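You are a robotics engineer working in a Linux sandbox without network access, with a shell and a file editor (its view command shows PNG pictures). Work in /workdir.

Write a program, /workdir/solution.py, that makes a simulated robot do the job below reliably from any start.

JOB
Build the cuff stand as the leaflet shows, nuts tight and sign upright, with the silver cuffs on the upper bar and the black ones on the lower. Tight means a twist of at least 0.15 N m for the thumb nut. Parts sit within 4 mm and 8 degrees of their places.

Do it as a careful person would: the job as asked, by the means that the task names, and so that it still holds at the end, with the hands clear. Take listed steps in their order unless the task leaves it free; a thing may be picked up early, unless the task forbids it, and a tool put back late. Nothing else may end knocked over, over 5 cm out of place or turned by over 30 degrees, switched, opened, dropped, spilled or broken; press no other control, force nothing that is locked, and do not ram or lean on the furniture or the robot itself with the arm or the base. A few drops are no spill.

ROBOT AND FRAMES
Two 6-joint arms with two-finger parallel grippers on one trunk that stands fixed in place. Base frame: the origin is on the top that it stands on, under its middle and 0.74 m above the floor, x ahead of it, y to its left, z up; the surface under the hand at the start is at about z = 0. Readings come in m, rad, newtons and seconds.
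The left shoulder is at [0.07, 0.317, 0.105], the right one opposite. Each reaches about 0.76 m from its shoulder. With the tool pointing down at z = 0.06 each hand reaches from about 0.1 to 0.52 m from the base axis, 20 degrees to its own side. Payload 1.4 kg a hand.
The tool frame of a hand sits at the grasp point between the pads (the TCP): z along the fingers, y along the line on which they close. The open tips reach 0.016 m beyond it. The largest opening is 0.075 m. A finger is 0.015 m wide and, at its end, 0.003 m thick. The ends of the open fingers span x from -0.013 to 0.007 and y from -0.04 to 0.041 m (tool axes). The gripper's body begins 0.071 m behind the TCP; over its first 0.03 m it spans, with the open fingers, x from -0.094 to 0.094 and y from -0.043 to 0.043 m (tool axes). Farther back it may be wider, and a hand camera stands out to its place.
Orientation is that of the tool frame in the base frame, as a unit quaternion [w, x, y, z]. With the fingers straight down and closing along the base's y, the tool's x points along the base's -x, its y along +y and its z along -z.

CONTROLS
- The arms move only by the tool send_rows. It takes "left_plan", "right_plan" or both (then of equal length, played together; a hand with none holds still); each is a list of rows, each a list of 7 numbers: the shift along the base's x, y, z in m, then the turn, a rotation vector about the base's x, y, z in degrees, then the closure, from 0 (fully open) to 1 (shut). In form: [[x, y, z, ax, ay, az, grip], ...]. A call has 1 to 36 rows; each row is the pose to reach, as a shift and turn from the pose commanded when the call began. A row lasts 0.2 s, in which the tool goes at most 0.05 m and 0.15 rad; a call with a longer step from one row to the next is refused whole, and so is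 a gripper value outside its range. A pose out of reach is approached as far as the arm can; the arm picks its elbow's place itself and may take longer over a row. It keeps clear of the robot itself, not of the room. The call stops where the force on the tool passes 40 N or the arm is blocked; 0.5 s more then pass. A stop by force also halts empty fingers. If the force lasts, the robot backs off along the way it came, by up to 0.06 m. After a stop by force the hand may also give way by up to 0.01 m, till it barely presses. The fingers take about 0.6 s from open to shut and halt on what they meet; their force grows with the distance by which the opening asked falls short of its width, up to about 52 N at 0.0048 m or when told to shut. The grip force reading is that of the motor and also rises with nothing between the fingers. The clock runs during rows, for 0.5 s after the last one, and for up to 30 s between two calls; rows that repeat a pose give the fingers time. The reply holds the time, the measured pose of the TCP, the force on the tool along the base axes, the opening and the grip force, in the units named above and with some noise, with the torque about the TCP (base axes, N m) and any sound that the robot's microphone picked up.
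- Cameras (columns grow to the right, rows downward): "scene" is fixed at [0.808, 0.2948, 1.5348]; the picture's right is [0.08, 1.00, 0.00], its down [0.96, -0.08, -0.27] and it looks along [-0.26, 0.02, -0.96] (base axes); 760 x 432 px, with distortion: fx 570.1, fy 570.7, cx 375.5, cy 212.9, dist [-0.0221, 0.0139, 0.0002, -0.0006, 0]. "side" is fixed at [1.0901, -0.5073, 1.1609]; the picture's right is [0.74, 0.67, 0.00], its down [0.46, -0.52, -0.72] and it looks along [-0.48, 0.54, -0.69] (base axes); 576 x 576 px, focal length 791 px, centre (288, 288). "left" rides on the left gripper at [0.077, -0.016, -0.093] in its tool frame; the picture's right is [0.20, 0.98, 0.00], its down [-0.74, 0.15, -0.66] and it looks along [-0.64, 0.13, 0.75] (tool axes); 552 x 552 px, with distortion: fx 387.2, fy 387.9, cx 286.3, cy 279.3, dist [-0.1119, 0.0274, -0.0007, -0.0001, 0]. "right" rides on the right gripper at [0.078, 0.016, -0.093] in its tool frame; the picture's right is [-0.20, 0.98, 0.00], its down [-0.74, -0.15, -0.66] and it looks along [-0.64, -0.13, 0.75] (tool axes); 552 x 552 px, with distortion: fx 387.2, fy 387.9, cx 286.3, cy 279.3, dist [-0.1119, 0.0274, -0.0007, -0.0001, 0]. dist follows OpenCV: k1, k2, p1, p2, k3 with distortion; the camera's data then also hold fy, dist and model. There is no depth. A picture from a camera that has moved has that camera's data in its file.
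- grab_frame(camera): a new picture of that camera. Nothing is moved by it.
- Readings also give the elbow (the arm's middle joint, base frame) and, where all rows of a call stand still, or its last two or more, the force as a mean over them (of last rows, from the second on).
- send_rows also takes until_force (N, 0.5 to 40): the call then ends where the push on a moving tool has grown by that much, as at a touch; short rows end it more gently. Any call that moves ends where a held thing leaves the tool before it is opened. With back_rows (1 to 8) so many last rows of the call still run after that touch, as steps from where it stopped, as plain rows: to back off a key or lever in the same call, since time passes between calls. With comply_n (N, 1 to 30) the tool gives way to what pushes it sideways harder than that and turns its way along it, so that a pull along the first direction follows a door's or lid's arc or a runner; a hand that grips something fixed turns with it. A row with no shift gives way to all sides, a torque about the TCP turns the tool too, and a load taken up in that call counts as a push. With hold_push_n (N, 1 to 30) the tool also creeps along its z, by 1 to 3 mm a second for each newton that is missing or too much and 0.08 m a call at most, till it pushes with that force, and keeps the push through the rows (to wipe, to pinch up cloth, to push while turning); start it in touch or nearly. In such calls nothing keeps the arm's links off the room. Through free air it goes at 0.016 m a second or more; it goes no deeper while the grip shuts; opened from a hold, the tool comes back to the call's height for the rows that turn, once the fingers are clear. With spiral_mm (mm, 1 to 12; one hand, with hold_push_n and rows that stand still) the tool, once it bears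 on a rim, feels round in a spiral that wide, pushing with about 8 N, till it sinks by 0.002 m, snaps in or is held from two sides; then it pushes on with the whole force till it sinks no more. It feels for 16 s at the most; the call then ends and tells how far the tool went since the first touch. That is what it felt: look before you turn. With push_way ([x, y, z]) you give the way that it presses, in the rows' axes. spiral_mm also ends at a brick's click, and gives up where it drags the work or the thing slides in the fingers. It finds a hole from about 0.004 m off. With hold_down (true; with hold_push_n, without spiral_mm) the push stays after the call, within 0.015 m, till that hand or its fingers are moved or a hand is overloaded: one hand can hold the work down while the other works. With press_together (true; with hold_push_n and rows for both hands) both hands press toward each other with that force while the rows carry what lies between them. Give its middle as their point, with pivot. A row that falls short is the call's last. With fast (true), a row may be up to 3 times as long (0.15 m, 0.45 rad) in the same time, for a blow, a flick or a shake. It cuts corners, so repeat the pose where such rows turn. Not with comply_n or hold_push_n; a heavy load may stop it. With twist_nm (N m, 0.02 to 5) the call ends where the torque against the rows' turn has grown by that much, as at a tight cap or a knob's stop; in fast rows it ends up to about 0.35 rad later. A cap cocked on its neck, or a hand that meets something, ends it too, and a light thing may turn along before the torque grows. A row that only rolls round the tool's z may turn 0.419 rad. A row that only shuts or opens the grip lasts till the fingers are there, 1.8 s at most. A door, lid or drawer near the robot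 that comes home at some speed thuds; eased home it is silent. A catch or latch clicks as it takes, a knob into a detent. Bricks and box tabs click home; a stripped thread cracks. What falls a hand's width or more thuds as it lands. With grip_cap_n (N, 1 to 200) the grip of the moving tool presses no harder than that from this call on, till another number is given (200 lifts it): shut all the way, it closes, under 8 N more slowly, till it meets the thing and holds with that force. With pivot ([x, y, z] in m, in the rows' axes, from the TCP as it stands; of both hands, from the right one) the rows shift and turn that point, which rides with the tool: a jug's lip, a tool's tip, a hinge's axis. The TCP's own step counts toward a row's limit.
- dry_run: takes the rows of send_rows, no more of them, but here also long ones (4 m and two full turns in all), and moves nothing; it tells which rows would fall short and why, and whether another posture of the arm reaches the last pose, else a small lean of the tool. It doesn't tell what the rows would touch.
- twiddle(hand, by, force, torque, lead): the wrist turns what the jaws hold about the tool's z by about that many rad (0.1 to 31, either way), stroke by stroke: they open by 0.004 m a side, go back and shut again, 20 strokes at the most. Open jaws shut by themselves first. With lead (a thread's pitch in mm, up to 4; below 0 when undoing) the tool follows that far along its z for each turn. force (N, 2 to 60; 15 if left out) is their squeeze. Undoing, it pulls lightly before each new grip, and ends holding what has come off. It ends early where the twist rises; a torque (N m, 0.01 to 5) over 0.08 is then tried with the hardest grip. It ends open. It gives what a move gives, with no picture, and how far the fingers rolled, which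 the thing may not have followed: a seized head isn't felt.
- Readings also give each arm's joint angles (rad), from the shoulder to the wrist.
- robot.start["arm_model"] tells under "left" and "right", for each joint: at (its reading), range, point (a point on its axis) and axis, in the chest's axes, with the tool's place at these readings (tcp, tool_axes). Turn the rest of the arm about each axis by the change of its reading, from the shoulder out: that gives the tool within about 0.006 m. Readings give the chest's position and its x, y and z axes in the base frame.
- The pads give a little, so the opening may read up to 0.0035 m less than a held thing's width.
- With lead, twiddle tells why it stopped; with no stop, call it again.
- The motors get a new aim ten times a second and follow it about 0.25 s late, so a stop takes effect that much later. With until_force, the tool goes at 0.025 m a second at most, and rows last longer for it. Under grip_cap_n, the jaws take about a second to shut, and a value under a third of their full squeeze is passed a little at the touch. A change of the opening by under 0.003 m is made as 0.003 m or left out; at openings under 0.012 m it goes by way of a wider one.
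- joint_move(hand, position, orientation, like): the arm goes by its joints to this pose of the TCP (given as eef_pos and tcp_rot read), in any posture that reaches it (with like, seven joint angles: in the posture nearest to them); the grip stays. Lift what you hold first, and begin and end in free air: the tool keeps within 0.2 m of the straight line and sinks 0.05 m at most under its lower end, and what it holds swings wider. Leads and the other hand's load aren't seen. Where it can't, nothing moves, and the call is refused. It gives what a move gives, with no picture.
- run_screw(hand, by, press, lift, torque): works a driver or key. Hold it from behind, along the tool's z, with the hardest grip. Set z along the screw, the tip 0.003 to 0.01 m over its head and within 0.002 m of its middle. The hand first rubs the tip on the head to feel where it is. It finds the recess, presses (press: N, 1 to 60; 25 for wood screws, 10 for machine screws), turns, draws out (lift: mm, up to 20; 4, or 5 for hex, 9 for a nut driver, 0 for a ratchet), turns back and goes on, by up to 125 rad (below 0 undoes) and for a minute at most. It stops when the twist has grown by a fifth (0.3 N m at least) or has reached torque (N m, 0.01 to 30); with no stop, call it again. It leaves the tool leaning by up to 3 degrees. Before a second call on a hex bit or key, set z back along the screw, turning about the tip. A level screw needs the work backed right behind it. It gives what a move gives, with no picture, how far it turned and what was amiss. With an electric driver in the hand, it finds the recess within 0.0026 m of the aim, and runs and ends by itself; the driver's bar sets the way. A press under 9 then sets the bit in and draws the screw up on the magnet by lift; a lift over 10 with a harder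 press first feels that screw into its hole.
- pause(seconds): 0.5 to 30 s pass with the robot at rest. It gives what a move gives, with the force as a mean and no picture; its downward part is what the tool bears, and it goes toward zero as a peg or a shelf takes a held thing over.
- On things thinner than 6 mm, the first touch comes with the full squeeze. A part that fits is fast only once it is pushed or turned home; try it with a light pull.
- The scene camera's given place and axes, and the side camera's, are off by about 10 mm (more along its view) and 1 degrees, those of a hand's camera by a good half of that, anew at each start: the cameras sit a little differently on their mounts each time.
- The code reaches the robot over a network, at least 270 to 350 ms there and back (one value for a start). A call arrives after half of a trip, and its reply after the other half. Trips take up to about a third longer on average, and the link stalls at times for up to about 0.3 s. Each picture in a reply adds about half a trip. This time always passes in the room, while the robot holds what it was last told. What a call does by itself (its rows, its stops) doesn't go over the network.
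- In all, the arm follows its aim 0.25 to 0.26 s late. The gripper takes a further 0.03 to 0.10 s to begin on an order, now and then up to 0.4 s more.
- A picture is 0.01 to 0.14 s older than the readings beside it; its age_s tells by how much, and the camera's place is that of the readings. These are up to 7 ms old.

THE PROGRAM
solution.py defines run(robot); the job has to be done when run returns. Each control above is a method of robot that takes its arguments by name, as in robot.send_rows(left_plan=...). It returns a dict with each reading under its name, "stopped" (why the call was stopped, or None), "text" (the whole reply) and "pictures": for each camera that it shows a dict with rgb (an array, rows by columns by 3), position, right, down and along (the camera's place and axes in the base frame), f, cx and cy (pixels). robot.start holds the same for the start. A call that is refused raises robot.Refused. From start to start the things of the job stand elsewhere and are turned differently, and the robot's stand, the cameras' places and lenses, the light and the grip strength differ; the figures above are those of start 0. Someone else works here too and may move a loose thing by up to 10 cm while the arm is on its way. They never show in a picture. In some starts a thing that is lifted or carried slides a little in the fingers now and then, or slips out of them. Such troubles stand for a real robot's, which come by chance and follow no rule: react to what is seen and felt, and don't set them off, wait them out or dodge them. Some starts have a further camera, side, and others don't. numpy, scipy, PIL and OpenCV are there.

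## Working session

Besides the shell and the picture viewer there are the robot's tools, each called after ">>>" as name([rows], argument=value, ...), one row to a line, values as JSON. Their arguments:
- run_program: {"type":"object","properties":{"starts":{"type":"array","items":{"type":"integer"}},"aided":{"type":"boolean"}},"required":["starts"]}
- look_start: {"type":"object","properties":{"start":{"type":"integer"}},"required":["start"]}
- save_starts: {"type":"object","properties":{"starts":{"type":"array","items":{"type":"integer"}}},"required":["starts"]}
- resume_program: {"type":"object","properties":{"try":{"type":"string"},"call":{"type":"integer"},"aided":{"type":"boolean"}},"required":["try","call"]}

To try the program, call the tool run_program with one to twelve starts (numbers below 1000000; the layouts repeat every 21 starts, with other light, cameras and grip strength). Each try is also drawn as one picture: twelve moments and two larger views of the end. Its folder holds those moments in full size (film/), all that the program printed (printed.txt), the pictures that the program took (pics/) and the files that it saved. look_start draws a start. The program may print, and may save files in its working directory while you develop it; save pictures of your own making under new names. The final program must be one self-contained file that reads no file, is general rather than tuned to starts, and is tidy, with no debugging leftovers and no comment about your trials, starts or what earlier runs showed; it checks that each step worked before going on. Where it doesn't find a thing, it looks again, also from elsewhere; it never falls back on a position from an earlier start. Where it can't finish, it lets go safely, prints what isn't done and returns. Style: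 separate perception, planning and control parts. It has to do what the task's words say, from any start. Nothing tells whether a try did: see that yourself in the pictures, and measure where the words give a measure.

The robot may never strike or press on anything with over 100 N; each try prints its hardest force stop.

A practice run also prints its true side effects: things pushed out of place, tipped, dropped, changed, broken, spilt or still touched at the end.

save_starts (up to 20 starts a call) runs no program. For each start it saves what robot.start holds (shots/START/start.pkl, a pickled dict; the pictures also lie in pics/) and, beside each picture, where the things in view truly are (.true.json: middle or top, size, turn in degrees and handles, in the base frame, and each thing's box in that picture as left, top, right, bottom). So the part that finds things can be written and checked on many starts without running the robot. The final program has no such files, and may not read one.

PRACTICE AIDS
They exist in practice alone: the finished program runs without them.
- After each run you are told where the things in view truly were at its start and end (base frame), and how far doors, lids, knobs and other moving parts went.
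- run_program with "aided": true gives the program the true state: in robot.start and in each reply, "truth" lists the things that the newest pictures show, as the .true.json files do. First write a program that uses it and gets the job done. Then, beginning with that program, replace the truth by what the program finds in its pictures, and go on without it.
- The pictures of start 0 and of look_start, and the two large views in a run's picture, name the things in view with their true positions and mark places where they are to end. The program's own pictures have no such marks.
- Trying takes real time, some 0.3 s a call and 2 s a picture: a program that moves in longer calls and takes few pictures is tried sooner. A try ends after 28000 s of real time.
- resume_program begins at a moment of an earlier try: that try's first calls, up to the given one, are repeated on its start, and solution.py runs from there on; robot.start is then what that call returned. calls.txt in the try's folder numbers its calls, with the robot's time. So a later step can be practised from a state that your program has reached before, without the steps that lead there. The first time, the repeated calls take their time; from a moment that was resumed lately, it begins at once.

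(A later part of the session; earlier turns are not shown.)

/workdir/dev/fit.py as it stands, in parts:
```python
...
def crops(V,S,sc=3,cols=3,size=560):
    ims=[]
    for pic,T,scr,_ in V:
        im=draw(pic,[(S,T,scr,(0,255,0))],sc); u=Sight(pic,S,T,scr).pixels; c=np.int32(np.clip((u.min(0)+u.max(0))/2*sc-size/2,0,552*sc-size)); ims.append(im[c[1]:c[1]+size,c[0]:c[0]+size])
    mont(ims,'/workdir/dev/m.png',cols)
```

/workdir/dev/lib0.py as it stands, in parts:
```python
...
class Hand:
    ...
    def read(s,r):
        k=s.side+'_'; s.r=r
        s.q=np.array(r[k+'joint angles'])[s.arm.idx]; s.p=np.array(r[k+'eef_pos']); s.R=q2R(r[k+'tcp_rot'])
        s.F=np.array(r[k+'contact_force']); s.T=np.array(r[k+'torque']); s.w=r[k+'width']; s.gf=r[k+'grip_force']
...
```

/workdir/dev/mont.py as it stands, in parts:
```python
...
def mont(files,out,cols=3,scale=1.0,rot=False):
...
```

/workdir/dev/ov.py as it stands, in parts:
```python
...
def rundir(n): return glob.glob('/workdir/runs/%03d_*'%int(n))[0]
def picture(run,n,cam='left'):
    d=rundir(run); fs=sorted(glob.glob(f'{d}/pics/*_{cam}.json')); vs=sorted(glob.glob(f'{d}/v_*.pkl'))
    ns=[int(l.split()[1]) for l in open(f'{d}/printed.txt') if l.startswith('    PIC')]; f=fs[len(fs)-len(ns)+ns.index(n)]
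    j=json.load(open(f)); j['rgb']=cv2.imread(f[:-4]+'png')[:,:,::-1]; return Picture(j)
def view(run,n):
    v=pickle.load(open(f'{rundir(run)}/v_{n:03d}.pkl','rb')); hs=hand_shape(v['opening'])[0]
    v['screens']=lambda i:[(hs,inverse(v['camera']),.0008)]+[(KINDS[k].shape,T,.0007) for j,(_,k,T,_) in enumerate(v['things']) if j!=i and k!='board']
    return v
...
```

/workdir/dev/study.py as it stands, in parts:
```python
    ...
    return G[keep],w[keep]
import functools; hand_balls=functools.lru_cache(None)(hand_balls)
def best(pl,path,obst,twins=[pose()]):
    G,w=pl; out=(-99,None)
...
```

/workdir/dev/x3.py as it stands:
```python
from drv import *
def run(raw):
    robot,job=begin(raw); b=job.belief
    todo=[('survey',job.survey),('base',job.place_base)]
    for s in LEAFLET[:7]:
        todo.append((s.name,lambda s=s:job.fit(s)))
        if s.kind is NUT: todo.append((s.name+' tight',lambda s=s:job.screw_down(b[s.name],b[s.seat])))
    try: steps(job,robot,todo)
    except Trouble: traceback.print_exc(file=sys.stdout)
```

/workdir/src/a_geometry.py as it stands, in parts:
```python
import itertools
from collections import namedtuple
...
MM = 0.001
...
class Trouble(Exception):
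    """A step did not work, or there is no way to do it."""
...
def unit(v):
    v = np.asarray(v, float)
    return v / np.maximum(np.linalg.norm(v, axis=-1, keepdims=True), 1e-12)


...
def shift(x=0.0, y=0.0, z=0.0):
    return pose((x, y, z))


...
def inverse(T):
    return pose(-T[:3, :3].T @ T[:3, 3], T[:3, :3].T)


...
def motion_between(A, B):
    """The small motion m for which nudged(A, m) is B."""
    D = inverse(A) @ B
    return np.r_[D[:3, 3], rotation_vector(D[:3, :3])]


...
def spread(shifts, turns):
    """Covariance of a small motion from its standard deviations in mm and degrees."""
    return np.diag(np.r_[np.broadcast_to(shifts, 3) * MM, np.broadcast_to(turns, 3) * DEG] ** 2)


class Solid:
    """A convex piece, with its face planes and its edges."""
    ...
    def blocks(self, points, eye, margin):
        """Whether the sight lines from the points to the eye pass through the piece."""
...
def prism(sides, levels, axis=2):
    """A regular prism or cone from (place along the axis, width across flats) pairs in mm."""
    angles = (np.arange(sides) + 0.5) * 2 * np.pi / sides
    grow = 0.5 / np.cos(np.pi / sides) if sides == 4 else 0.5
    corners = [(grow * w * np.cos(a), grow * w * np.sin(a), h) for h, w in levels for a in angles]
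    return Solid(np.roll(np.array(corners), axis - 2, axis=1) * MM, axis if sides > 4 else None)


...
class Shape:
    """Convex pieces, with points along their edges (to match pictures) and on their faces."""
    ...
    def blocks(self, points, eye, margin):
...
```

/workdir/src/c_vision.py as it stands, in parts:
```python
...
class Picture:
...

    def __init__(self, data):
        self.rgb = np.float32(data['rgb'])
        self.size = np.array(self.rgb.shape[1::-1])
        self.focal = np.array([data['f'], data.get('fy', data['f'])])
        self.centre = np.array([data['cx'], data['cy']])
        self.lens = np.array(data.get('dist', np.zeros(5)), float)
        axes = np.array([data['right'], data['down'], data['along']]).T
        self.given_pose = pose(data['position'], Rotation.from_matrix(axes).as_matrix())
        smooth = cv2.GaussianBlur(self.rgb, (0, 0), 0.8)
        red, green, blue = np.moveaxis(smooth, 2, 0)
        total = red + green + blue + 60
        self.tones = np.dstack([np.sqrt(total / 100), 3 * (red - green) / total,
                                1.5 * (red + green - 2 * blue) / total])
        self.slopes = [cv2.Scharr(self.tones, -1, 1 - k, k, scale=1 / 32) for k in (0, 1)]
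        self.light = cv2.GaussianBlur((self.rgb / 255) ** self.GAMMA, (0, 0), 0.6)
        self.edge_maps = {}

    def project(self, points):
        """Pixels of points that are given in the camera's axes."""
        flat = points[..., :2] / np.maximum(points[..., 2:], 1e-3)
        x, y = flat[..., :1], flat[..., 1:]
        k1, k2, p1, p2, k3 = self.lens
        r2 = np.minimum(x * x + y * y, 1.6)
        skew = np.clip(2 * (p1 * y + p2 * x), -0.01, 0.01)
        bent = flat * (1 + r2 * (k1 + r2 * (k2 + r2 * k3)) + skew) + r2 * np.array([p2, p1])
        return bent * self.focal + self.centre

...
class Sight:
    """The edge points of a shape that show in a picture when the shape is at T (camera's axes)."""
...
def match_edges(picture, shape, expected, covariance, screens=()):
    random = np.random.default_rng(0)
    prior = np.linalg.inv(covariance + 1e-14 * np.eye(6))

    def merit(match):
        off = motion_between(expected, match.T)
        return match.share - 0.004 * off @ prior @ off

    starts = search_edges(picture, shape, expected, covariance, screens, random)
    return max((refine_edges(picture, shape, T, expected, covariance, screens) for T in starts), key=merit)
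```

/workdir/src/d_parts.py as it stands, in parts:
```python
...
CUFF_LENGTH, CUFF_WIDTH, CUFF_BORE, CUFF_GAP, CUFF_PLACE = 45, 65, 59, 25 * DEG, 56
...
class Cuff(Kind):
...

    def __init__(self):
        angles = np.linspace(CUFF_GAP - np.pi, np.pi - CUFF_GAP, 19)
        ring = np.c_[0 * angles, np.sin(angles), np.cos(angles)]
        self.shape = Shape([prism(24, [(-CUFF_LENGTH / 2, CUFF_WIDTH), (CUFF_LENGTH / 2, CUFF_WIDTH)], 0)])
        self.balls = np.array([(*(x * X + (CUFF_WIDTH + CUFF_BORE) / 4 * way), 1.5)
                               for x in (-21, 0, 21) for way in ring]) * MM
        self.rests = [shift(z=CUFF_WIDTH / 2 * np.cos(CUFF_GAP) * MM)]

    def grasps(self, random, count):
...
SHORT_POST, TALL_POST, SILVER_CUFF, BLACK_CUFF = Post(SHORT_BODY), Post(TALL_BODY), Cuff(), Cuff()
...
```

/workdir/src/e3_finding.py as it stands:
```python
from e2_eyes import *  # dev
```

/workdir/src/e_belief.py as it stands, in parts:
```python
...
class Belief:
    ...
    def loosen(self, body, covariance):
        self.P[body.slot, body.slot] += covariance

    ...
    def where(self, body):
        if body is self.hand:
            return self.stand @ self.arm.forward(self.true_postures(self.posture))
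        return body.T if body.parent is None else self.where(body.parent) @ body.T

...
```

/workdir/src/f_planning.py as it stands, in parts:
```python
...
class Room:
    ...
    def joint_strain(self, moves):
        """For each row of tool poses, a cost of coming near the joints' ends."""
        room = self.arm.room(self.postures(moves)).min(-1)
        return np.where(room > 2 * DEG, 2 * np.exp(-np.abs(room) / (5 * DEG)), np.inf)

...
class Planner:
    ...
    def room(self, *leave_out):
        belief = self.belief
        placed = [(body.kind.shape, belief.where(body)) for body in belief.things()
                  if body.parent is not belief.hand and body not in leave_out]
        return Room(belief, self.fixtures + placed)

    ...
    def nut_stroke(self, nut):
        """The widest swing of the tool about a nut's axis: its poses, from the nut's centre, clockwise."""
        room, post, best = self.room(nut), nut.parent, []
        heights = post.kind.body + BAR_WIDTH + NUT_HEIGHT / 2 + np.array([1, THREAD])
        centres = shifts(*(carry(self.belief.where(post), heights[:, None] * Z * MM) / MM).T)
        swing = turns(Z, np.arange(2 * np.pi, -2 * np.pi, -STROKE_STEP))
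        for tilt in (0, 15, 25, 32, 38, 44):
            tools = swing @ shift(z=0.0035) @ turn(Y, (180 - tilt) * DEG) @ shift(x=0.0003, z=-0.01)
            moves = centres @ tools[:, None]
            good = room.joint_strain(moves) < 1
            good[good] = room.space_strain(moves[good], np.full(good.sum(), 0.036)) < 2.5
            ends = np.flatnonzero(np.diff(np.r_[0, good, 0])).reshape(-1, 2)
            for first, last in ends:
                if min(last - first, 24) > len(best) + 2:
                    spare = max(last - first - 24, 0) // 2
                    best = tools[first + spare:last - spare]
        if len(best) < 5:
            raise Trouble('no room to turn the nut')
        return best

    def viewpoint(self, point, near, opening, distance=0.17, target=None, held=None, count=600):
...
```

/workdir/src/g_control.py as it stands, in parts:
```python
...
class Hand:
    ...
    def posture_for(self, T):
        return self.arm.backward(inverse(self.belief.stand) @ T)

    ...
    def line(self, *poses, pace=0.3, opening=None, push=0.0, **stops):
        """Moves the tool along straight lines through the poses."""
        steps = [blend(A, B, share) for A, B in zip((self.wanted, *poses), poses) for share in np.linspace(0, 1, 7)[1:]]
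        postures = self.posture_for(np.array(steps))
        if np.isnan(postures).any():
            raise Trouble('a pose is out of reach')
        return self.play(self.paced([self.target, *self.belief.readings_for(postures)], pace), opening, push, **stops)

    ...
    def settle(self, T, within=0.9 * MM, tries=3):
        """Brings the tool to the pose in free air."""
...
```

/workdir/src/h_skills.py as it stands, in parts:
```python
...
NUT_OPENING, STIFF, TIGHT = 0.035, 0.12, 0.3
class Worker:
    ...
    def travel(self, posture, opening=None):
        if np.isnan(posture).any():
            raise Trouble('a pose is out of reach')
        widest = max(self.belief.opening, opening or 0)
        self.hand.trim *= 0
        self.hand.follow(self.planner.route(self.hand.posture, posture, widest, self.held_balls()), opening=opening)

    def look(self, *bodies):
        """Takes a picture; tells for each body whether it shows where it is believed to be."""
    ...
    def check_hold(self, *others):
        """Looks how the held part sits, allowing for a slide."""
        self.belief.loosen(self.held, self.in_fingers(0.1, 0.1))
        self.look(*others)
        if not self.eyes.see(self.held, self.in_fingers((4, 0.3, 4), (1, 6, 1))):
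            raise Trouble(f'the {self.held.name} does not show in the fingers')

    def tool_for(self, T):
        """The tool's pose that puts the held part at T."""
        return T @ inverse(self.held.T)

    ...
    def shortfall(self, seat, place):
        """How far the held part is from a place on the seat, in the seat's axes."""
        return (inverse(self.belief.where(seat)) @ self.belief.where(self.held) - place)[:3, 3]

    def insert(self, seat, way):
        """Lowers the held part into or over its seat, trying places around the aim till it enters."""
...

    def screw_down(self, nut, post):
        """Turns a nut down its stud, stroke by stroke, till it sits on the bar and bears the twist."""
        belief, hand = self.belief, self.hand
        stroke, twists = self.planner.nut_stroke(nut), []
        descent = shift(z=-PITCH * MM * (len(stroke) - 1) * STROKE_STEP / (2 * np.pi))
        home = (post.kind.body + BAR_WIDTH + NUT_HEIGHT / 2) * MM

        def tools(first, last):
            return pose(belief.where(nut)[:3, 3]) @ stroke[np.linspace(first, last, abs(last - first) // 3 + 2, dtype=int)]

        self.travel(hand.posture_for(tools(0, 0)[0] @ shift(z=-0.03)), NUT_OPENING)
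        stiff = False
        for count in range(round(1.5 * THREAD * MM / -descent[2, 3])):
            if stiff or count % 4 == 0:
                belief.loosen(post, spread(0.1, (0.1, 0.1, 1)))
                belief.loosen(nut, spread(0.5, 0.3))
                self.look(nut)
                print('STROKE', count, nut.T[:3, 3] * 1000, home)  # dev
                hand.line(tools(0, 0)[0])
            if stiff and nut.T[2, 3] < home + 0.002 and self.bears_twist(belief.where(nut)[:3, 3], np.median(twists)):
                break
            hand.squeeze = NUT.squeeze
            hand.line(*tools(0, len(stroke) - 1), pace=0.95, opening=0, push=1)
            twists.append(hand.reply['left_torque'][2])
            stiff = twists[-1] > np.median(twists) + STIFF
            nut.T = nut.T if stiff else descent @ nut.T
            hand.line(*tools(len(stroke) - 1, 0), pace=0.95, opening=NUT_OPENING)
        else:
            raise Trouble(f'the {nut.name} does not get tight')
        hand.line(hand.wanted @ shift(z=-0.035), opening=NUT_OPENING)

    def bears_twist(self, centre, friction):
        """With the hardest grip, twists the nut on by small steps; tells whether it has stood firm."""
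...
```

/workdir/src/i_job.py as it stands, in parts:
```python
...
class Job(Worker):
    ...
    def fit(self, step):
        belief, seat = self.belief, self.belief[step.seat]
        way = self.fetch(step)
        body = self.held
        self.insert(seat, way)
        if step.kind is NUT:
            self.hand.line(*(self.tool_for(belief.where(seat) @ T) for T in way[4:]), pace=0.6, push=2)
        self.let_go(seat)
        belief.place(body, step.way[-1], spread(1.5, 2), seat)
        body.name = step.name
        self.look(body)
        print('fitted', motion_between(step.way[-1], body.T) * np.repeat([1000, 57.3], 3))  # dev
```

```bash
cd /workdir; grep -vE "see |PIC" runs/027_start13/printed.txt | sed -n 42,110p | cut -c1-200
```

```text
     > 18 rows t 566.8 trail [-1.2  2.1 -1.2] [ 0.2  0.2 -0.1  0.2  1.2  0.5] F [-2.8, -2.7, -4.9] T [0.13, -0.06, 0.05] w 0.0223 28.9
     > 18 rows t 571.5 trail [ 0.1 -1.7  0.8] [ 0.3 -0.1 -0.1  0.1 -0.1 -0.1] F [-4.6, 2.5, -4.2] T [-0.1, 0.02, -0.08] w 0.0353 0.1
STROKE 16 [  0.19   0.64 112.61] 0.11209999999999999
     > 2 rows t 573.7 trail [ 0.7 -1.8  0.4] [ 0.4 -0.  -0.1  0.   0.   0.3] F [-3.6, 1.3, -1.3] T [-0.06, 0.03, -0.03] w 0.0353 0.0
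     > 18 rows t 578.2 trail [-1.1  1.4  0. ] [ 0.  -0.2  0.   0.   0.7  0.3] F [0.3, -0.7, 0.2] T [0.08, -0.03, 0.06] w 0.0223 29.5
     > 18 rows t 582.6 trail [ 1.3 -1.1 -0.4] [ 0.   0.2 -0.2 -0.2 -0.3 -0.2] F [-4.7, 0.7, -3.0] T [-0.07, -0.01, -0.04] w 0.0353 0.0
     > 18 rows t 587.2 trail [-0.6  1.1 -1.1] [ 0.2 -0.2  0.4 -0.4  0.9  0.8] F [-2.5, -1.8, 1.2] T [0.03, 0.05, 0.12] w 0.0226 29.9
     > 18 rows t 591.7 trail [ 0.  -0.4 -0.2] [-0.1 -0.1  0.1 -0.2 -0.3 -0.2] F [-4.1, 1.3, -3.5] T [-0.01, -0.02, -0.03] w 0.0355 0.1
     > 18 rows t 596.2 trail [-0.   1.2 -0.8] [ 0.1  0.1  0.  -0.2  0.7  0.5] F [-3.3, -2.7, -0.1] T [0.03, -0.07, 0.09] w 0.0223 27.7
     > 18 rows t 600.7 trail [ 0.7 -1.5  0.2] [ 0.3  0.2 -0.3  0.2 -0.   0.3] F [-4.3, 1.0, -2.1] T [-0.04, -0.06, -0.03] w 0.0355 0.0
     > 18 rows t 605.3 trail [-1.   0.7  0.1] [ 0.2 -0.3  0.1 -0.3  1.1  1.9] F [-4.9, -2.8, -2.7] T [0.09, -0.01, 0.27] w 0.0228 30.9
     > 18 rows t 609.8 trail [ 1.9 -1.5  0.6] [ 0.2  0.6 -0.8  0.4 -0.2 -0. ] F [-3.7, 0.6, -1.5] T [-0.05, 0.0, 0.01] w 0.0348 0.0
STROKE 20 [  0.21   0.54 111.85] 0.11209999999999999
     > 2 rows t 612.0 trail [ 1.8 -1.8  0.4] [ 0.2  0.4 -0.6  0.2 -0.3 -0.1] F [1.3, -0.1, 1.7] T [0.0, -0.04, -0.07] w 0.0348 0.0
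     > 2 rows t 613.5 trail [ 1.5 -1.6  0.3] [ 0.3  0.5 -0.6  0.4  0.   0.5] F [1.3, 1.5, 1.5] T [-0.03, -0.01, -0.09] w 0.0226 51.0
     > 3 rows t 615.0 trail [ 0.6 -0.2  0.3] [ 0.   0.3 -0.4  0.5  0.   0.8] F [0.6, -0.6, 0.6] T [0.04, -0.02, 0.07] w 0.0226 50.6
     > 3 rows t 616.5 trail [ 0.2 -1.5  0.6] [ 0.3  0.3 -0.4  0.8  0.1  2. ] F [3.7, 1.1, 0.9] T [-0.05, 0.08, 0.33] w 0.0226 50.9
     > 3 rows t 618.1 trail [ 0.6 -0.3  0.4] [ 0.1  0.6 -0.7  1.   0.1  2.3] F [4.6, -1.4, 2.0] T [-0.04, 0.06, 0.49] w 0.0226 51.1
     > 6 rows t 620.3 trail [ 0.9 -2.2  1.1] [ 0.3  0.4 -0.7  0.5 -0.3  0.2] F [-3.3, 0.9, -3.2] T [-0.05, -0.04, -0.06] w 0.0355 0.0
     > 1 rows t 621.5 trail [ 1.  -2.3  1.1] [ 0.3  0.4 -0.7  0.5 -0.3  0.2] F [-3.6, 1.6, -2.6] T [-0.08, -0.02, -0.02] w 0.0355 0.0
== CHECKPOINT lower nut tight call 268 t 621.5
==== STEP upper nut
direct inf
detour 4.029160098879119
     > 31 rows t 632.5 trail [-1.2 -1.3  0.3] [ 0.1 -0.2 -0.1  0.3 -0.5  0.4] F [-4.8, 3.7, 0.5] T [-0.06, 0.02, 0.02] w 0.0384 0.1
     > 4 rows t 635.4 trail [-0.9 -2.3  0.8] [ 0.2  0.1 -0.6  0.9 -0.6  0.5] F [-0.4, -1.0, 2.3] T [-0.01, 0.03, 0.05] w 0.0384 0.0
     > 2 rows t 636.7 trail [-0.2 -1.2 -1.1] [ 0.1  0.1  0.  -0.1 -0.2 -0.1] F [-2.4, 1.7, -0.6] T [-0.09, -0.02, 0.01] w 0.0384 0.1
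     > 4 rows t 638.3 trail [-0.1 -0.1  0.1] [-0.  -0.2  0.1 -0.1 -0.2 -0.1] F [-1.4, -0.5, 2.4] T [-0.03, 0.04, 0.04] w 0.0384 0.1
     > 2 rows t 640.4 trail [ 0.4 -0.  -0.4] [ 0.  -0.   0.2 -0.4  0.1 -0.2] F [-1.3, 0.6, 0.9] T [-0.15, 0.05, 0.02] w 0.0223 28.9
     > 5 rows t 642.3 trail [ 0.8  0.6 -2.6] [-0.1  0.4  0.1 -0.4  0.2 -0.2] F [0.8, 0.3, -2.6] T [0.0, -0.02, 0.01] w 0.0223 28.9
     > 8 rows t 646.4 trail [-1.1 -1.3  0.2] [ 0.1  0.  -0.4  0.5 -0.5  0.5] F [-2.4, 2.8, -1.1] T [-0.12, -0.01, 0.01] w 0.0223 28.9
     > 4 rows t 649.3 trail [ 0.1 -1.   0.7] [-0.   0.1 -0.5  0.5 -0.4  0.3] F [-1.2, 0.2, 2.1] T [-0.07, 0.09, 0.0] w 0.0221 27.7
     > 3 rows t 650.8 trail [ 0.5 -1.1  2.3] [ 0.  -0.1 -0.6  0.6 -0.2  0.2] F [-0.9, -0.9, 3.6] T [-0.06, 0.13, -0.02] w 0.0221 27.5
     > 2 rows t 652.1 trail [ 0.9 -1.2  1.9] [-0.   0.  -0.6  0.5 -0.2  0.2] F [-2.9, 3.5, 0.6] T [-0.07, 0.07, -0.01] w 0.0331 0.0
     > 5 rows t 654.0 trail [ 1.4 -1.4 -1.6] [-0.   0.6 -0.6  0.1 -0.   0. ] F [0.5, 1.2, -1.6] T [-0.01, -0.05, 0.0] w 0.0331 0.0
direct 0.7965591220605419
     > 20 rows t 660.4 trail [-0.2  0.9  0.4] [ 0.   0.2 -0.5  0.9  0.2 -0.3] F [4.1, -1.4, 0.3] T [0.09, 0.01, 0.04] w 0.0442 0.1
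     > 4 rows t 663.1 trail [ 0.  -0.   0.9] [ 0.1 -0.1 -0.1  0.1  0.2 -0.2] F [-2.8, 0.8, 1.1] T [0.03, 0.08, -0.02] w 0.0442 0.1
     > 4 rows t 664.9 trail [-0.3 -1.   0.5] [ 0.1 -0.1  0.1 -0.1 -0.2 -0.2] F [-0.5, 0.2, 1.9] T [0.03, 0.08, -0.04] w 0.0442 0.1
     > 2 rows t 667.0 trail [ 1.1 -1.   1.1] [ 0.   0.1 -0.2 -0.  -0.2 -0.1] F [0.9, 1.1, 2.2] T [0.06, 0.11, 0.01] w 0.0228 28.8
     > 5 rows t 668.9 trail [ 1.3 -0.6 -1.1] [-0.1  0.4 -0.2 -0.2 -0.2 -0.1] F [-0.2, -0.3, -3.4] T [0.01, -0.04, 0.04] w 0.0228 29.1
     > 20 rows t 675.2 trail [ 1.6 -0.5  1.2] [ 0.1  0.  -0.2 -0.2 -0.2  0.1] F [1.5, -1.0, 2.3] T [-0.06, -0.06, 0.0] w 0.0228 29.2
     > 3 rows t 677.9 trail [-0.7 -1.6 -0. ] [ 0.2  0.1 -0.2  0.5 -0.1  0.2] F [4.2, 0.3, 3.3] T [-0.04, 0.07, 0.05] w 0.0228 28.9
     > 2 rows t 679.2 trail [ 0.1 -1.2  0.7] [ 0.1  0.2 -0.5  0.6 -0.1  0.2] F [-5.6, -0.4, -6.0] T [-0.06, -0.04, 0.0] w 0.0228 28.1
     > 2 rows t 680.5 trail [ 0.2  0.3 -0.1] [-0.1 -0.   0.1 -0.1 -0.1  0. ] F [3.4, -0.8, 3.3] T [-0.02, 0.06, 0.05] w 0.0228 28.8
near 0 0 [0.03 0.07 0.04]
     > 4 rows t 683.5 trail [1.4 1.4 0.1] [-0.2  0.   0.1 -0.5 -0.2 -0.2] F [4.6, 0.7, 5.4] T [-0.11, 0.1, -0.01] w 0.0228 28.5
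entered [0.91 1.84 0.03]
     > 2 rows t 684.9 trail [1.5 1.4 2. ] [-0.1 -0.1 -0.1 -0.6  0.1 -0.2] F [3.3, -0.4, 5.7] T [-0.12, 0.13, -0.04] w 0.0228 28.4
home [ 1.05  2.01 -1.11]
home [ 0.84  1.43 -0.65]
     > 2 rows t 687.4 trail [1.9 1.8 0.2] [-0.2  0.   0.2 -0.8  0.1 -0.2] F [-5.0, -0.5, -7.9] T [0.12, -0.12, 0.03] w 0.0228 28.7
     > 15 rows t 691.3 trail [ 0.4  0.8 -1.3] [-0.1 -0.1  0.5 -0.6  0.1  0.6] F [-2.5, -3.1, -2.8] T [-0.02, -0.08, 0.08] w 0.0228 28.3
     > 2 rows t 692.6 trail [ 0.5  1.1 -0.8] [-0.1 -0.1  0.5 -0.6  0.2  0.2] F [-1.7, -2.6, -3.0] T [-0.01, -0.02, 0.04] w 0.0338 0.0
     > 5 rows t 694.5 trail [ 1.5  2.9 -1. ] [-0.1  0.2  0.2 -0.7  0.5  0.3] F [1.5, -1.0, -3.2] T [0.04, 0.0, 0.05] w 0.0338 0.1
fitted [ 0.4  -0.19 -0.6   0.51  0.04 -0.  ]
     > 1 rows t 696.6 trail [ 1.5  2.9 -0.9] [-0.1  0.1  0.3 -0.8  0.4  0.3] F [0.7, -1.4, -1.6] T [0.04, -0.03, 0.07] w 0.0338 0.0
== CHECKPOINT upper nut call 305 t 696.6
==== STEP upper nut tight
     > 16 rows t 700.8 trail [-1.5 -0.7 -2.8] [-0.7 -1.8  2.7 -2.8 -2.1 -4. ] F [0.1, 0.2, 1.9] T [-0.04, -0.03, -0.02] w 0.0338 0.0 left hand out of reach, approached as far as the arm can: row 16 (r
Traceback (most recent call last):
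  File "/workdir/dev/x3.py", line 8, in run
    try: steps(job,robot,todo)
         ~~~~~^^^^^^^^^^^^^^^^
  File "/workdir/dev/drv.py", line 56, in steps
    print('==== STEP',name,flush=True); f(); job.done.append(name); save(job,robot,name)
                                        ~^^
  File "/workdir/dev/x3.py", line 7, in <lambda>
    if s.kind is NUT: todo.append((s.name+' tight',lambda s=s:job.screw_down(b[s.name],b[s.seat])))
```

```bash
cd /workdir; python3 - <<'E'
s=open('src/f_planning.py').read()
s=s.replace('''        """The widest swing of the tool about a nut's axis: its poses, from the nut's centre, clockwise."""''','''        """The widest clockwise swing of the tool about a nut's centre, and where to come in and out."""''')
s=s.replace('''            raise Trouble('no room to turn the nut')
        return best
''','''            raise Trouble('no room to turn the nut')
        return best, room.joint_strain(centres @ best[:, None] @ shift(z=-0.03)).argmin()
''')
open('src/f_planning.py','w').write(s)
s=open('src/h_skills.py').read()
s=s.replace("stroke, twists = self.planner.nut_stroke(nut), []","(stroke, door), twists = self.planner.nut_stroke(nut), []")
s=s.replace('''        self.travel(hand.posture_for(tools(0, 0)[0] @ shift(z=-0.03)), NUT_OPENING)
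        stiff = False
''','''        self.travel(hand.posture_for(tools(door, door)[0] @ shift(z=-0.03)), NUT_OPENING)
        self.look(nut)
        hand.line(tools(door, door)[0])
        hand.line(*tools(door, 0), pace=0.95)
        stiff = False
''')
s=s.replace('''        hand.line(hand.wanted @ shift(z=-0.035), opening=NUT_OPENING)

    def bears''','''        hand.line(*tools(0, door), pace=0.95, opening=NUT_OPENING)
        hand.line(hand.wanted @ shift(z=-0.03))

    def bears''')
open('src/h_skills.py','w').write(s)
E
```

```text
(no output)
```

>>> resume_program(try="027_start13", call=305, aided=true)

```text
start 13: the program ran to its end; ended at 921 s after 68 calls; force stops 0; side effects: none; picture: runs/028_start13/film.png
truly, at the start (base frame, m): stand base middle [0.348, 0.412, 0.022], turned 91.0 degrees; short post middle [0.361, 0.64, 0.019], turned -73.0 degrees; velvet bar middle [0.336, 0.086, 0.032], turned 90.0 degrees; black polish cuff middle [0.524, 0.191, 0.04], turned -94.0 degrees; black polish cuff middle [0.535, 0.094, 0.04], turned -34.0 degrees; tall post middle [0.29, 0.682, 0.019], turned -15.0 degrees; velvet bar middle [0.396, 0.142, 0.032], turned 91.0 degrees; silver cuff middle [0.423, 0.725, 0.04], turned 158.0 degrees; silver cuff middle [0.473, 0.822, 0.04], turned 37.0 degrees; cream sign middle [0.502, 0.483, 0.037], turned 91.0 degrees; thumb nut middle [0.557, 0.272, 0.015], turned 175.0 degrees; thumb nut middle [0.462, 0.282, 0.015], turned 133.0 degrees; boxed cuff middle [0.285, -0.295, 0.034], turned 180.0 degrees; green work board middle [0.408, 0.412, 0.005], turned 91.0 degrees; boxed cuff middle [0.285, -0.39, 0.034], turned 180.0 degrees; sign holder middle [0.502, 0.483, 0.016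], turned 91.0 degrees
truly, at the end (base frame, m): stand base middle [0.353, 0.392, 0.022], turned -23.0 degrees; short post middle [0.344, 0.372, 0.084], turned 69.0 degrees; velvet bar middle [0.344, 0.371, 0.118], turned 155.0 degrees; black polish cuff middle [0.524, 0.191, 0.04], turned -94.0 degrees; black polish cuff middle [0.535, 0.093, 0.04], turned -34.0 degrees; tall post middle [0.373, 0.44, 0.126], turned -24.0 degrees; velvet bar middle [0.373, 0.44, 0.203], turned 155.0 degrees; silver cuff middle [0.423, 0.725, 0.04], turned 158.0 degrees; silver cuff middle [0.473, 0.822, 0.04], turned 37.0 degrees; cream sign middle [0.329, 0.333, 0.048], turned -22.0 degrees; thumb nut middle [0.344, 0.372, 0.147], turned -151.0 degrees; thumb nut middle [0.373, 0.44, 0.232], turned 163.0 degrees; boxed cuff middle [0.285, -0.295, 0.034], turned 180.0 degrees; boxed cuff middle [0.285, -0.39, 0.034], turned 180.0 degrees; green work board middle [0.408, 0.412, 0.005], turned 91.0 degrees; sign holder middle [0.503, 0.483, 0.016], turned 90.0 degrees
 rows t 879.6 trail [ 0.1 -1.   0.7] [ 0.1 -0.2  0.1 -0.2 -0.1 -0.2] F [-6.1, 0.5, -5.3] T [-0.06, -0.05, -0.04] w 0.0348 0.0
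     > 17 rows t 883.9 trail [-0.1  0.9 -0.2] [ 0.2 -0.1  0.1 -0.3  0.8  0.9] F [-3.9, -4.5, 0.2] T [0.09, -0.09, 0.05] w 0.023 27.2
     > 17 rows t 888.2 trail [ 1.5 -1.2  0.9] [ 0.2 -0.1  0.  -0.4 -0.  -0.2] F [-1.1, -0.3, -3.0] T [-0.03, -0.02, -0.03] w 0.0348 0.1
    PIC 360
      see fingers None share 0.97 n 107 off [ 0.1 -0.  -0.1 -0.  -0.  -0. ] 
      see upper nut True share 0.90 n 78 off [ 0.7 -0.3  0.3 -0.1 -0.1  0.1] sd [1.2 1.  0.8 0.5 0.5 2.8]
STROKE 20 [  1.3   -1.28 196.93] 0.1971
     > 2 rows t 890.4 trail [ 0.9 -0.8 -0.5] [ 0.2 -0.1  0.3 -0.4 -0.  -0.1] F [-2.3, 1.2, -2.5] T [0.03, -0.01, -0.01] w 0.0348 0.0
     > 17 rows t 895.2 trail [ 0.1  2.1 -0.5] [-0.   0.1 -0.1 -0.3  0.6  0.5] F [-0.5, -1.0, -0.3] T [0.08, -0.09, 0.11] w 0.0221 28.9
     > 17 rows t 899.5 trail [ 0.8 -0.6 -0. ] [ 0.1 -0.2  0.3 -0.5 -0.1 -0.1] F [-4.8, 1.2, -4.4] T [-0.06, -0.04, -0.06] w 0.0353 0.0
     > 17 rows t 903.8 trail [-1.9  0.8 -0.6] [ 0.3 -0.4  0.3 -0.4  1.5  1.8] F [-2.9, -3.7, 0.6] T [0.03, 0.01, 0.33] w 0.0221 27.7
     > 17 rows t 908.2 trail [ 1.1 -1.6 -0.5] [ 0.4 -0.2  0.5 -0.5  0.3  0.2] F [-5.4, 0.9, -3.7] T [-0.04, 0.0, -0.07] w 0.035 0.1
    PIC 366
      see fingers None share 0.97 n 107 off [ 0.1 -0.  -0.  -0.  -0.  -0. ] 
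      see upper nut True share 0.92 n 78 off [ 1.1  0.  -0.  -0.1 -0.  -0.1] sd [1.2 1.  0.8 0.5 0.5 2.9]
STROKE 22 [  1.47  -1.46 196.53] 0.1971
     > 2 rows t 910.5 trail [ 1.  -1.1 -0.2] [ 0.3 -0.2  0.4 -0.5  0.3  0.1] F [-4.6, 0.5, -3.4] T [-0.01, -0.07, 0.0] w 0.035 0.1
     > 2 rows t 911.9 trail [ 0.8 -0.7  0.3] [ 0.4 -0.3  0.5 -0.6  0.4 -0.2] F [2.9, 0.5, 5.3] T [-0.07, 0.06, -0.07] w 0.0228 51.2
     > 3 rows t 913.4 trail [-0.1  0.3  0.1] [ 0.2 -0.1  0.2  0.   0.8  1.1] F [3.5, -1.2, 5.1] T [0.05, 0.09, 0.09] w 0.0228 50.4
     > 3 rows t 914.9 trail [0.1 0.3 0.2] [ 0.3  0.4 -0.5  0.9  1.   2.2] F [5.2, -1.0, 5.1] T [-0.09, 0.04, 0.41] w 0.0228 51.3
     > 11 rows t 918.2 trail [ 1.  -0.6 -0.4] [ 0.3  0.   0.1 -0.2  0.4  0.4] F [-0.5, -0.6, 0.6] T [0.01, 0.02, 0.05] w 0.0348 0.0
     > 4 rows t 920.0 trail [ 3.6 -0.   0.4] [ 0.3  0.4 -0.3 -0.4  0.3  0.4] F [-0.2, 0.1, -3.3] T [0.08, -0.05, 0.02] w 0.0348 0.0
     > 1 rows t 921.0 trail [ 3.6 -0.   0.5] [ 0.3  0.3 -0.2 -0.6  0.2  0.4] F [-1.3, -1.5, -2.6] T [0.01, -0.05, 0.09] w 0.0348 0.1
== CHECKPOINT upper nut tight call 373 t 921.0
```

```bash
cd /workdir
cat > dev/t8.py <<'E'
from fit import *
ims=[]
for run,n in [(18,11),(18,19),(18,21)]:
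    p=picture(run,n); g=np.sqrt(p.rgb.mean(2)/255)
    row=[np.uint8(p.rgb[:,:,::-1])]
    for k in (9,):
        K_=cv2.getStructuringElement(cv2.MORPH_ELLIPSE,(k,k))
        gs=cv2.GaussianBlur(g,(0,0),.6)
        o=cv2.morphologyEx(gs,cv2.MORPH_OPEN,K_); c=cv2.morphologyEx(gs,cv2.MORPH_CLOSE,K_)
        t=cv2.morphologyEx(cv2.morphologyEx(c-o,cv2.MORPH_CLOSE,K_),cv2.MORPH_OPEN,K_)
        oo=cv2.morphologyEx(o,cv2.MORPH_CLOSE,K_); cc=cv2.morphologyEx(c,cv2.MORPH_OPEN,K_)
        row+=[np.uint8(np.clip(np.dstack([oo,cc,cc])*255,0,255)),np.uint8(np.clip(np.dstack([t]*3)*1000,0,255))]
    ims+=row
mont(ims,'/workdir/dev/m.png',3)
E
cd dev; python3 t8.py
```

```text
(no output)
```

View /workdir/dev/m.png

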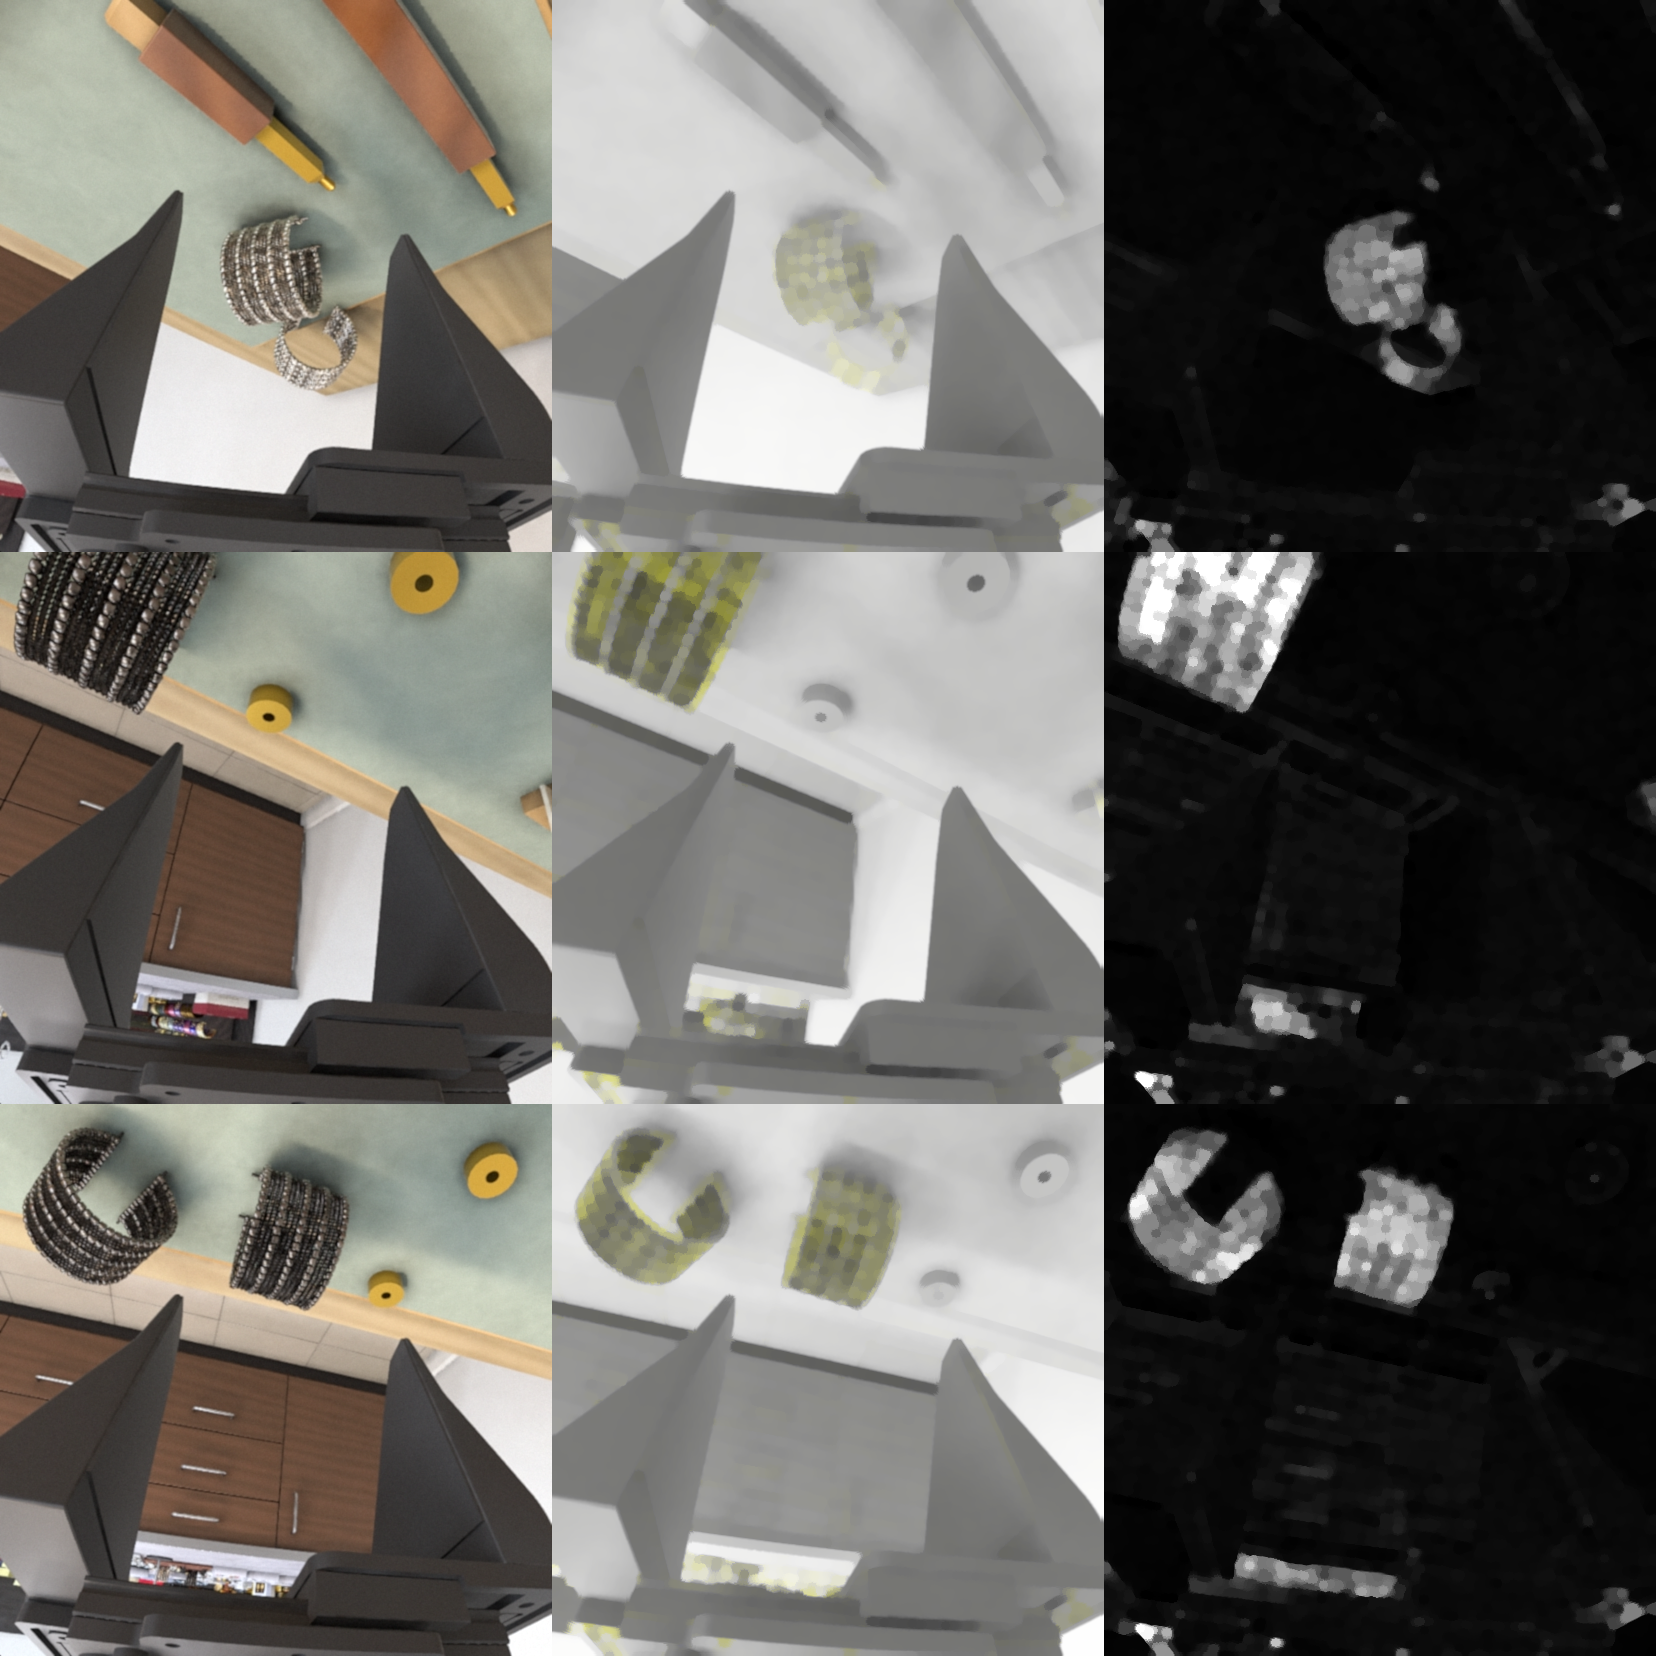

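```bash
cd /workdir; python3 - <<'E'
s=open('src/a_geometry.py').read()
s+='''

class Ring(Shape):
    """An open ring of beads about x, gap down. Only its outline is matched; else it counts as a cylinder."""

    def __init__(self, length, width, bore, gap):
        angles = np.linspace(gap - np.pi, np.pi - gap, 19)
        self.ways = np.c_[0 * angles, np.sin(angles), np.cos(angles)]
        self.wall = Shape(Solid([(x * X + across * way) / 2 * MM for x in (-length, length) for across in (bore, width)
                                 for way in pair]) for pair in zip(self.ways, self.ways[1:]))
        edges = [edge for plate in self.wall.solids for edge in plate.edges]
        super().__init__([prism(24, [(-length / 2, width), (length / 2, width)], 0)], edges=edges, spacing=3, swell=0.4)

    def seen_from(self, eye):
        rays = unit(self.points - eye)
        aside = unit(np.cross(rays, self.tangents)) * 0.15 * MM
        left, right = (self.wall.blocks(self.points + 0.1 * rays + k * aside, eye, 0) for k in (-1, 1))
        return np.flatnonzero(left != right)
'''
open('src/a_geometry.py','w').write(s)
s=open('src/d_parts.py').read()
s=s.replace('''
    def __init__(self):
        angles = np.linspace(CUFF_GAP - np.pi, np.pi - CUFF_GAP, 19)
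        ring = np.c_[0 * angles, np.sin(angles), np.cos(angles)]
        self.shape = Shape([prism(24, [(-CUFF_LENGTH / 2, CUFF_WIDTH), (CUFF_LENGTH / 2, CUFF_WIDTH)], 0)])
        self.balls = np.array([(*(x * X + (CUFF_WIDTH + CUFF_BORE) / 4 * way), 1.5)
                               for x in (-21, 0, 21) for way in ring]) * MM
''','''    blur = spread(0.6, 0.8)

    def __init__(self):
        self.shape = Ring(CUFF_LENGTH, CUFF_WIDTH, CUFF_BORE, CUFF_GAP)
        self.balls = np.array([(*(x * X + (CUFF_WIDTH + CUFF_BORE) / 4 * way), 1.5)
                               for x in (-21, 0, 21) for way in self.shape.ways]) * MM
''')
open('src/d_parts.py','w').write(s)
s=open('src/c_vision.py').read()
s=s.replace('''    def __init__(self, data):
        self.rgb = np.float32(data['rgb'])
''','''    def __init__(self, data):
        self.data, self.rgb = data, np.float32(data['rgb'])
''')
s=s.replace('''    def project(self, points):
''','''    @functools.cached_property
    def beads(self):
        """The picture at half its size, bright where it shows a fine pattern and dark elsewhere."""
        disc = cv2.getStructuringElement(cv2.MORPH_ELLIPSE, (9, 9))
        grey = cv2.GaussianBlur(np.sqrt(self.rgb.mean(2) / 255), (0, 0), 0.6)
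        fine = cv2.morphologyEx(grey, cv2.MORPH_CLOSE, disc) - cv2.morphologyEx(grey, cv2.MORPH_OPEN, disc)
        fine = cv2.morphologyEx(cv2.morphologyEx(fine, cv2.MORPH_CLOSE, disc), cv2.MORPH_OPEN, disc)
        level = cv2.resize(np.clip(fine / 0.05 - 0.6, 0, 1), None, fx=0.5, fy=0.5, interpolation=cv2.INTER_AREA)
        (f, fy), (cx, cy) = self.focal / 2, self.centre / 2 - 0.25
        return Picture({**self.data, 'rgb': np.dstack([150 + 100 * level] * 3), 'f': f, 'fy': fy, 'cx': cx, 'cy': cy})

    def project(self, points):
''')
s=s.replace('''    random = np.random.default_rng(0)
    prior''','''    picture = picture.beads if isinstance(shape, Ring) else picture
    random = np.random.default_rng(0)
    prior''')
open('src/c_vision.py','w').write(s)
s=open('src/a_geometry.py').read()
s=s.replace('import itertools','import functools\nimport itertools')
open('src/a_geometry.py','w').write(s)
E
cat > dev/t8.py <<'E'
from fit import *
V=[]
for run in (18,19,20):
  for f in sorted(glob.glob(rundir(run)+'/v_*.pkl')):
    n=int(f[-7:-4]); v=view(run,n); pic=None
    for i,(_,k,T,r) in enumerate(v['things']):
        if k in('silver','black') and np.linalg.norm(T[:3,3])<.3 and T[2,3]>0:
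            pic=pic or picture(run,n); S=KINDS[k].shape; scr=v['screens'](i)
            sh=len(Sight(pic,S,T,scr).points)/len(S.seen_from(inverse(T)[:3,3]))
            if sh<.7: continue
            t=time.time(); m=match_edges(pic,S,T,spread(4,(4,4,6)),scr); print(run,n,k,'d %.2f share %.2f n %d'%(np.linalg.norm(T[:3,3]),m.share,m.count),motion_between(T,m.T)*K,'%.1fs'%(time.time()-t))
            V.append([pic,m.T,scr,T])
crops(V[:12],SILVER_CUFF.shape,2,4,400)
E
cd dev; python3 t8.py
```

```text
18 11 silver d 0.26 share 0.59 n 163 [ 0.3   2.58 -0.48 -1.5   1.38  0.53] 0.3s
18 15 silver d 0.25 share 0.60 n 134 [ 0.24  3.23  0.93 -1.59  2.57  4.54] 0.4s
18 21 black d 0.22 share 0.84 n 133 [-0.59  2.03 -3.22 -0.19 -0.07 -0.29] 0.4s
18 21 black d 0.24 share 0.75 n 163 [ 1.02  0.24 -1.94 -0.48  1.51  0.9 ] 0.4s
18 23 black d 0.29 share 0.74 n 189 [-0.69  1.18  2.27 -2.57  1.51  1.96] 0.3s
20 175 black d 0.27 share 0.78 n 178 [-1.98  2.01  1.68  0.65  1.27 -1.38] 0.3s
```

View /workdir/dev/m.png

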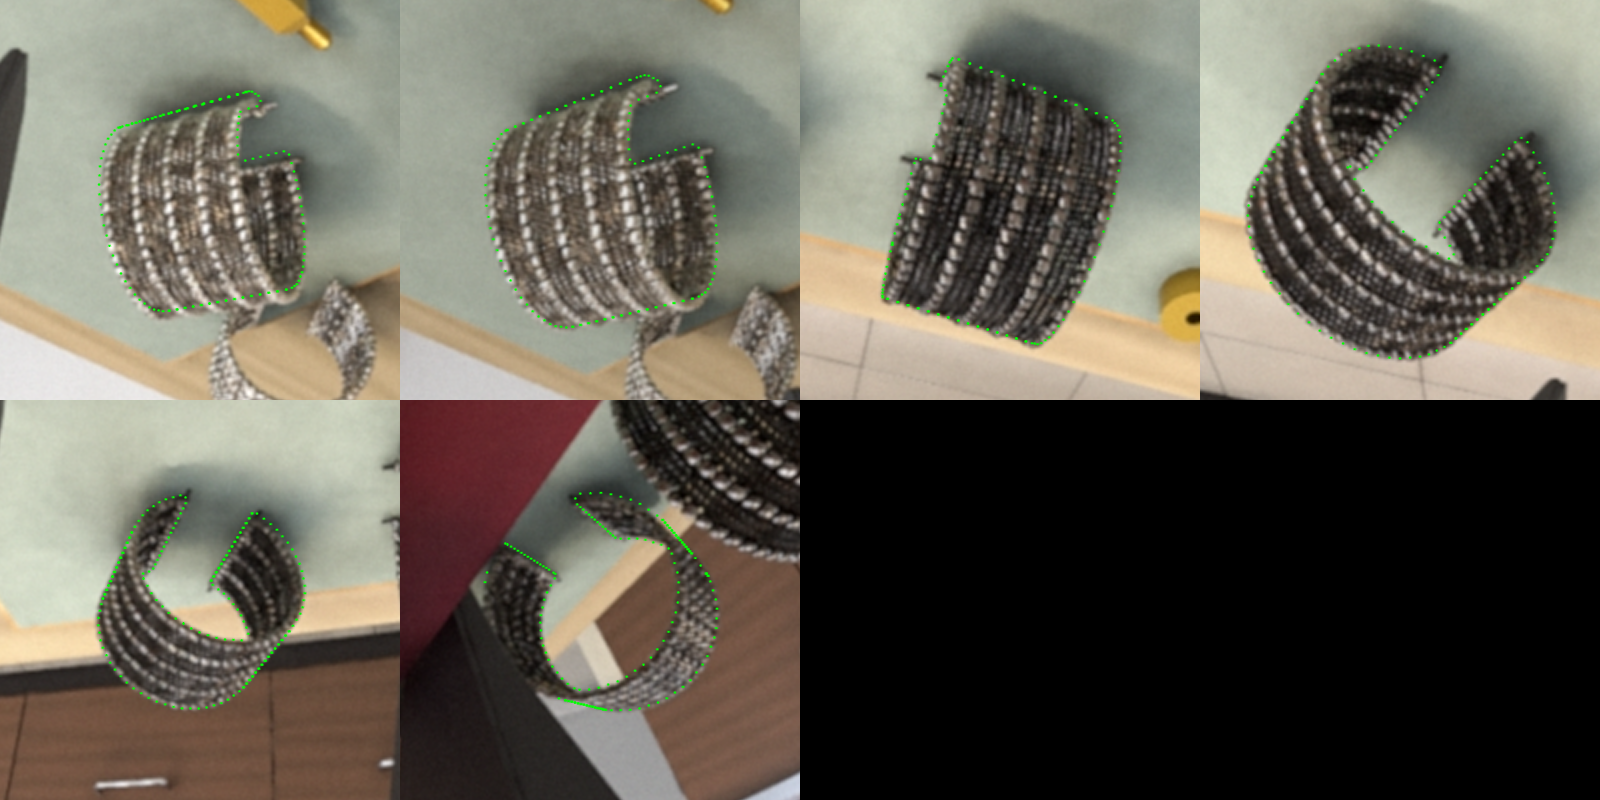

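```bash
cd /workdir; python3 - <<'E'
s=open('src/h_skills.py').read()
s=s.replace('''    def screw_down(''','''    def slide_on(self, bar, way):
        """Slides the held cuff over the end of a bar to its place, and lowers it till it hangs."""
        belief, hand = self.belief, self.hand

        def tool(place):
            return self.tool_for(belief.where(bar) @ place)

        belief.loosen(bar.parent, spread(0.3, 1))
        self.travel(hand.posture_for(tool(way[0])))
        self.check_hold(bar)
        for place in way[1:4]:
            for _ in range(3):
                hand.settle(tool(place), 1.2 * MM, 1)
                self.check_hold(bar)
                print('off', self.shortfall(bar, place) * 1000, motion_between(belief.where(bar) @ place, belief.where(self.held))[3:] / DEG)  # dev
                if np.linalg.norm(self.shortfall(bar, place)) < 0.0025:
                    break
            else:
                raise Trouble(f'the {self.held.name} does not slide on')
        hand.line(tool(way[4]), pace=0.1)

    def screw_down(''')
open('src/h_skills.py','w').write(s)
s=open('src/i_job.py').read()
s=s.replace("        self.insert(seat, way)\n","        (self.slide_on if isinstance(step.kind, Cuff) else self.insert)(seat, way)\n")
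open('src/i_job.py','w').write(s)
s=open('dev/x3.py').read()
s=s.replace("LEAFLET[:7]","LEAFLET")
open('dev/x3.py','w').write(s)
E
```

```text
(no output)
```

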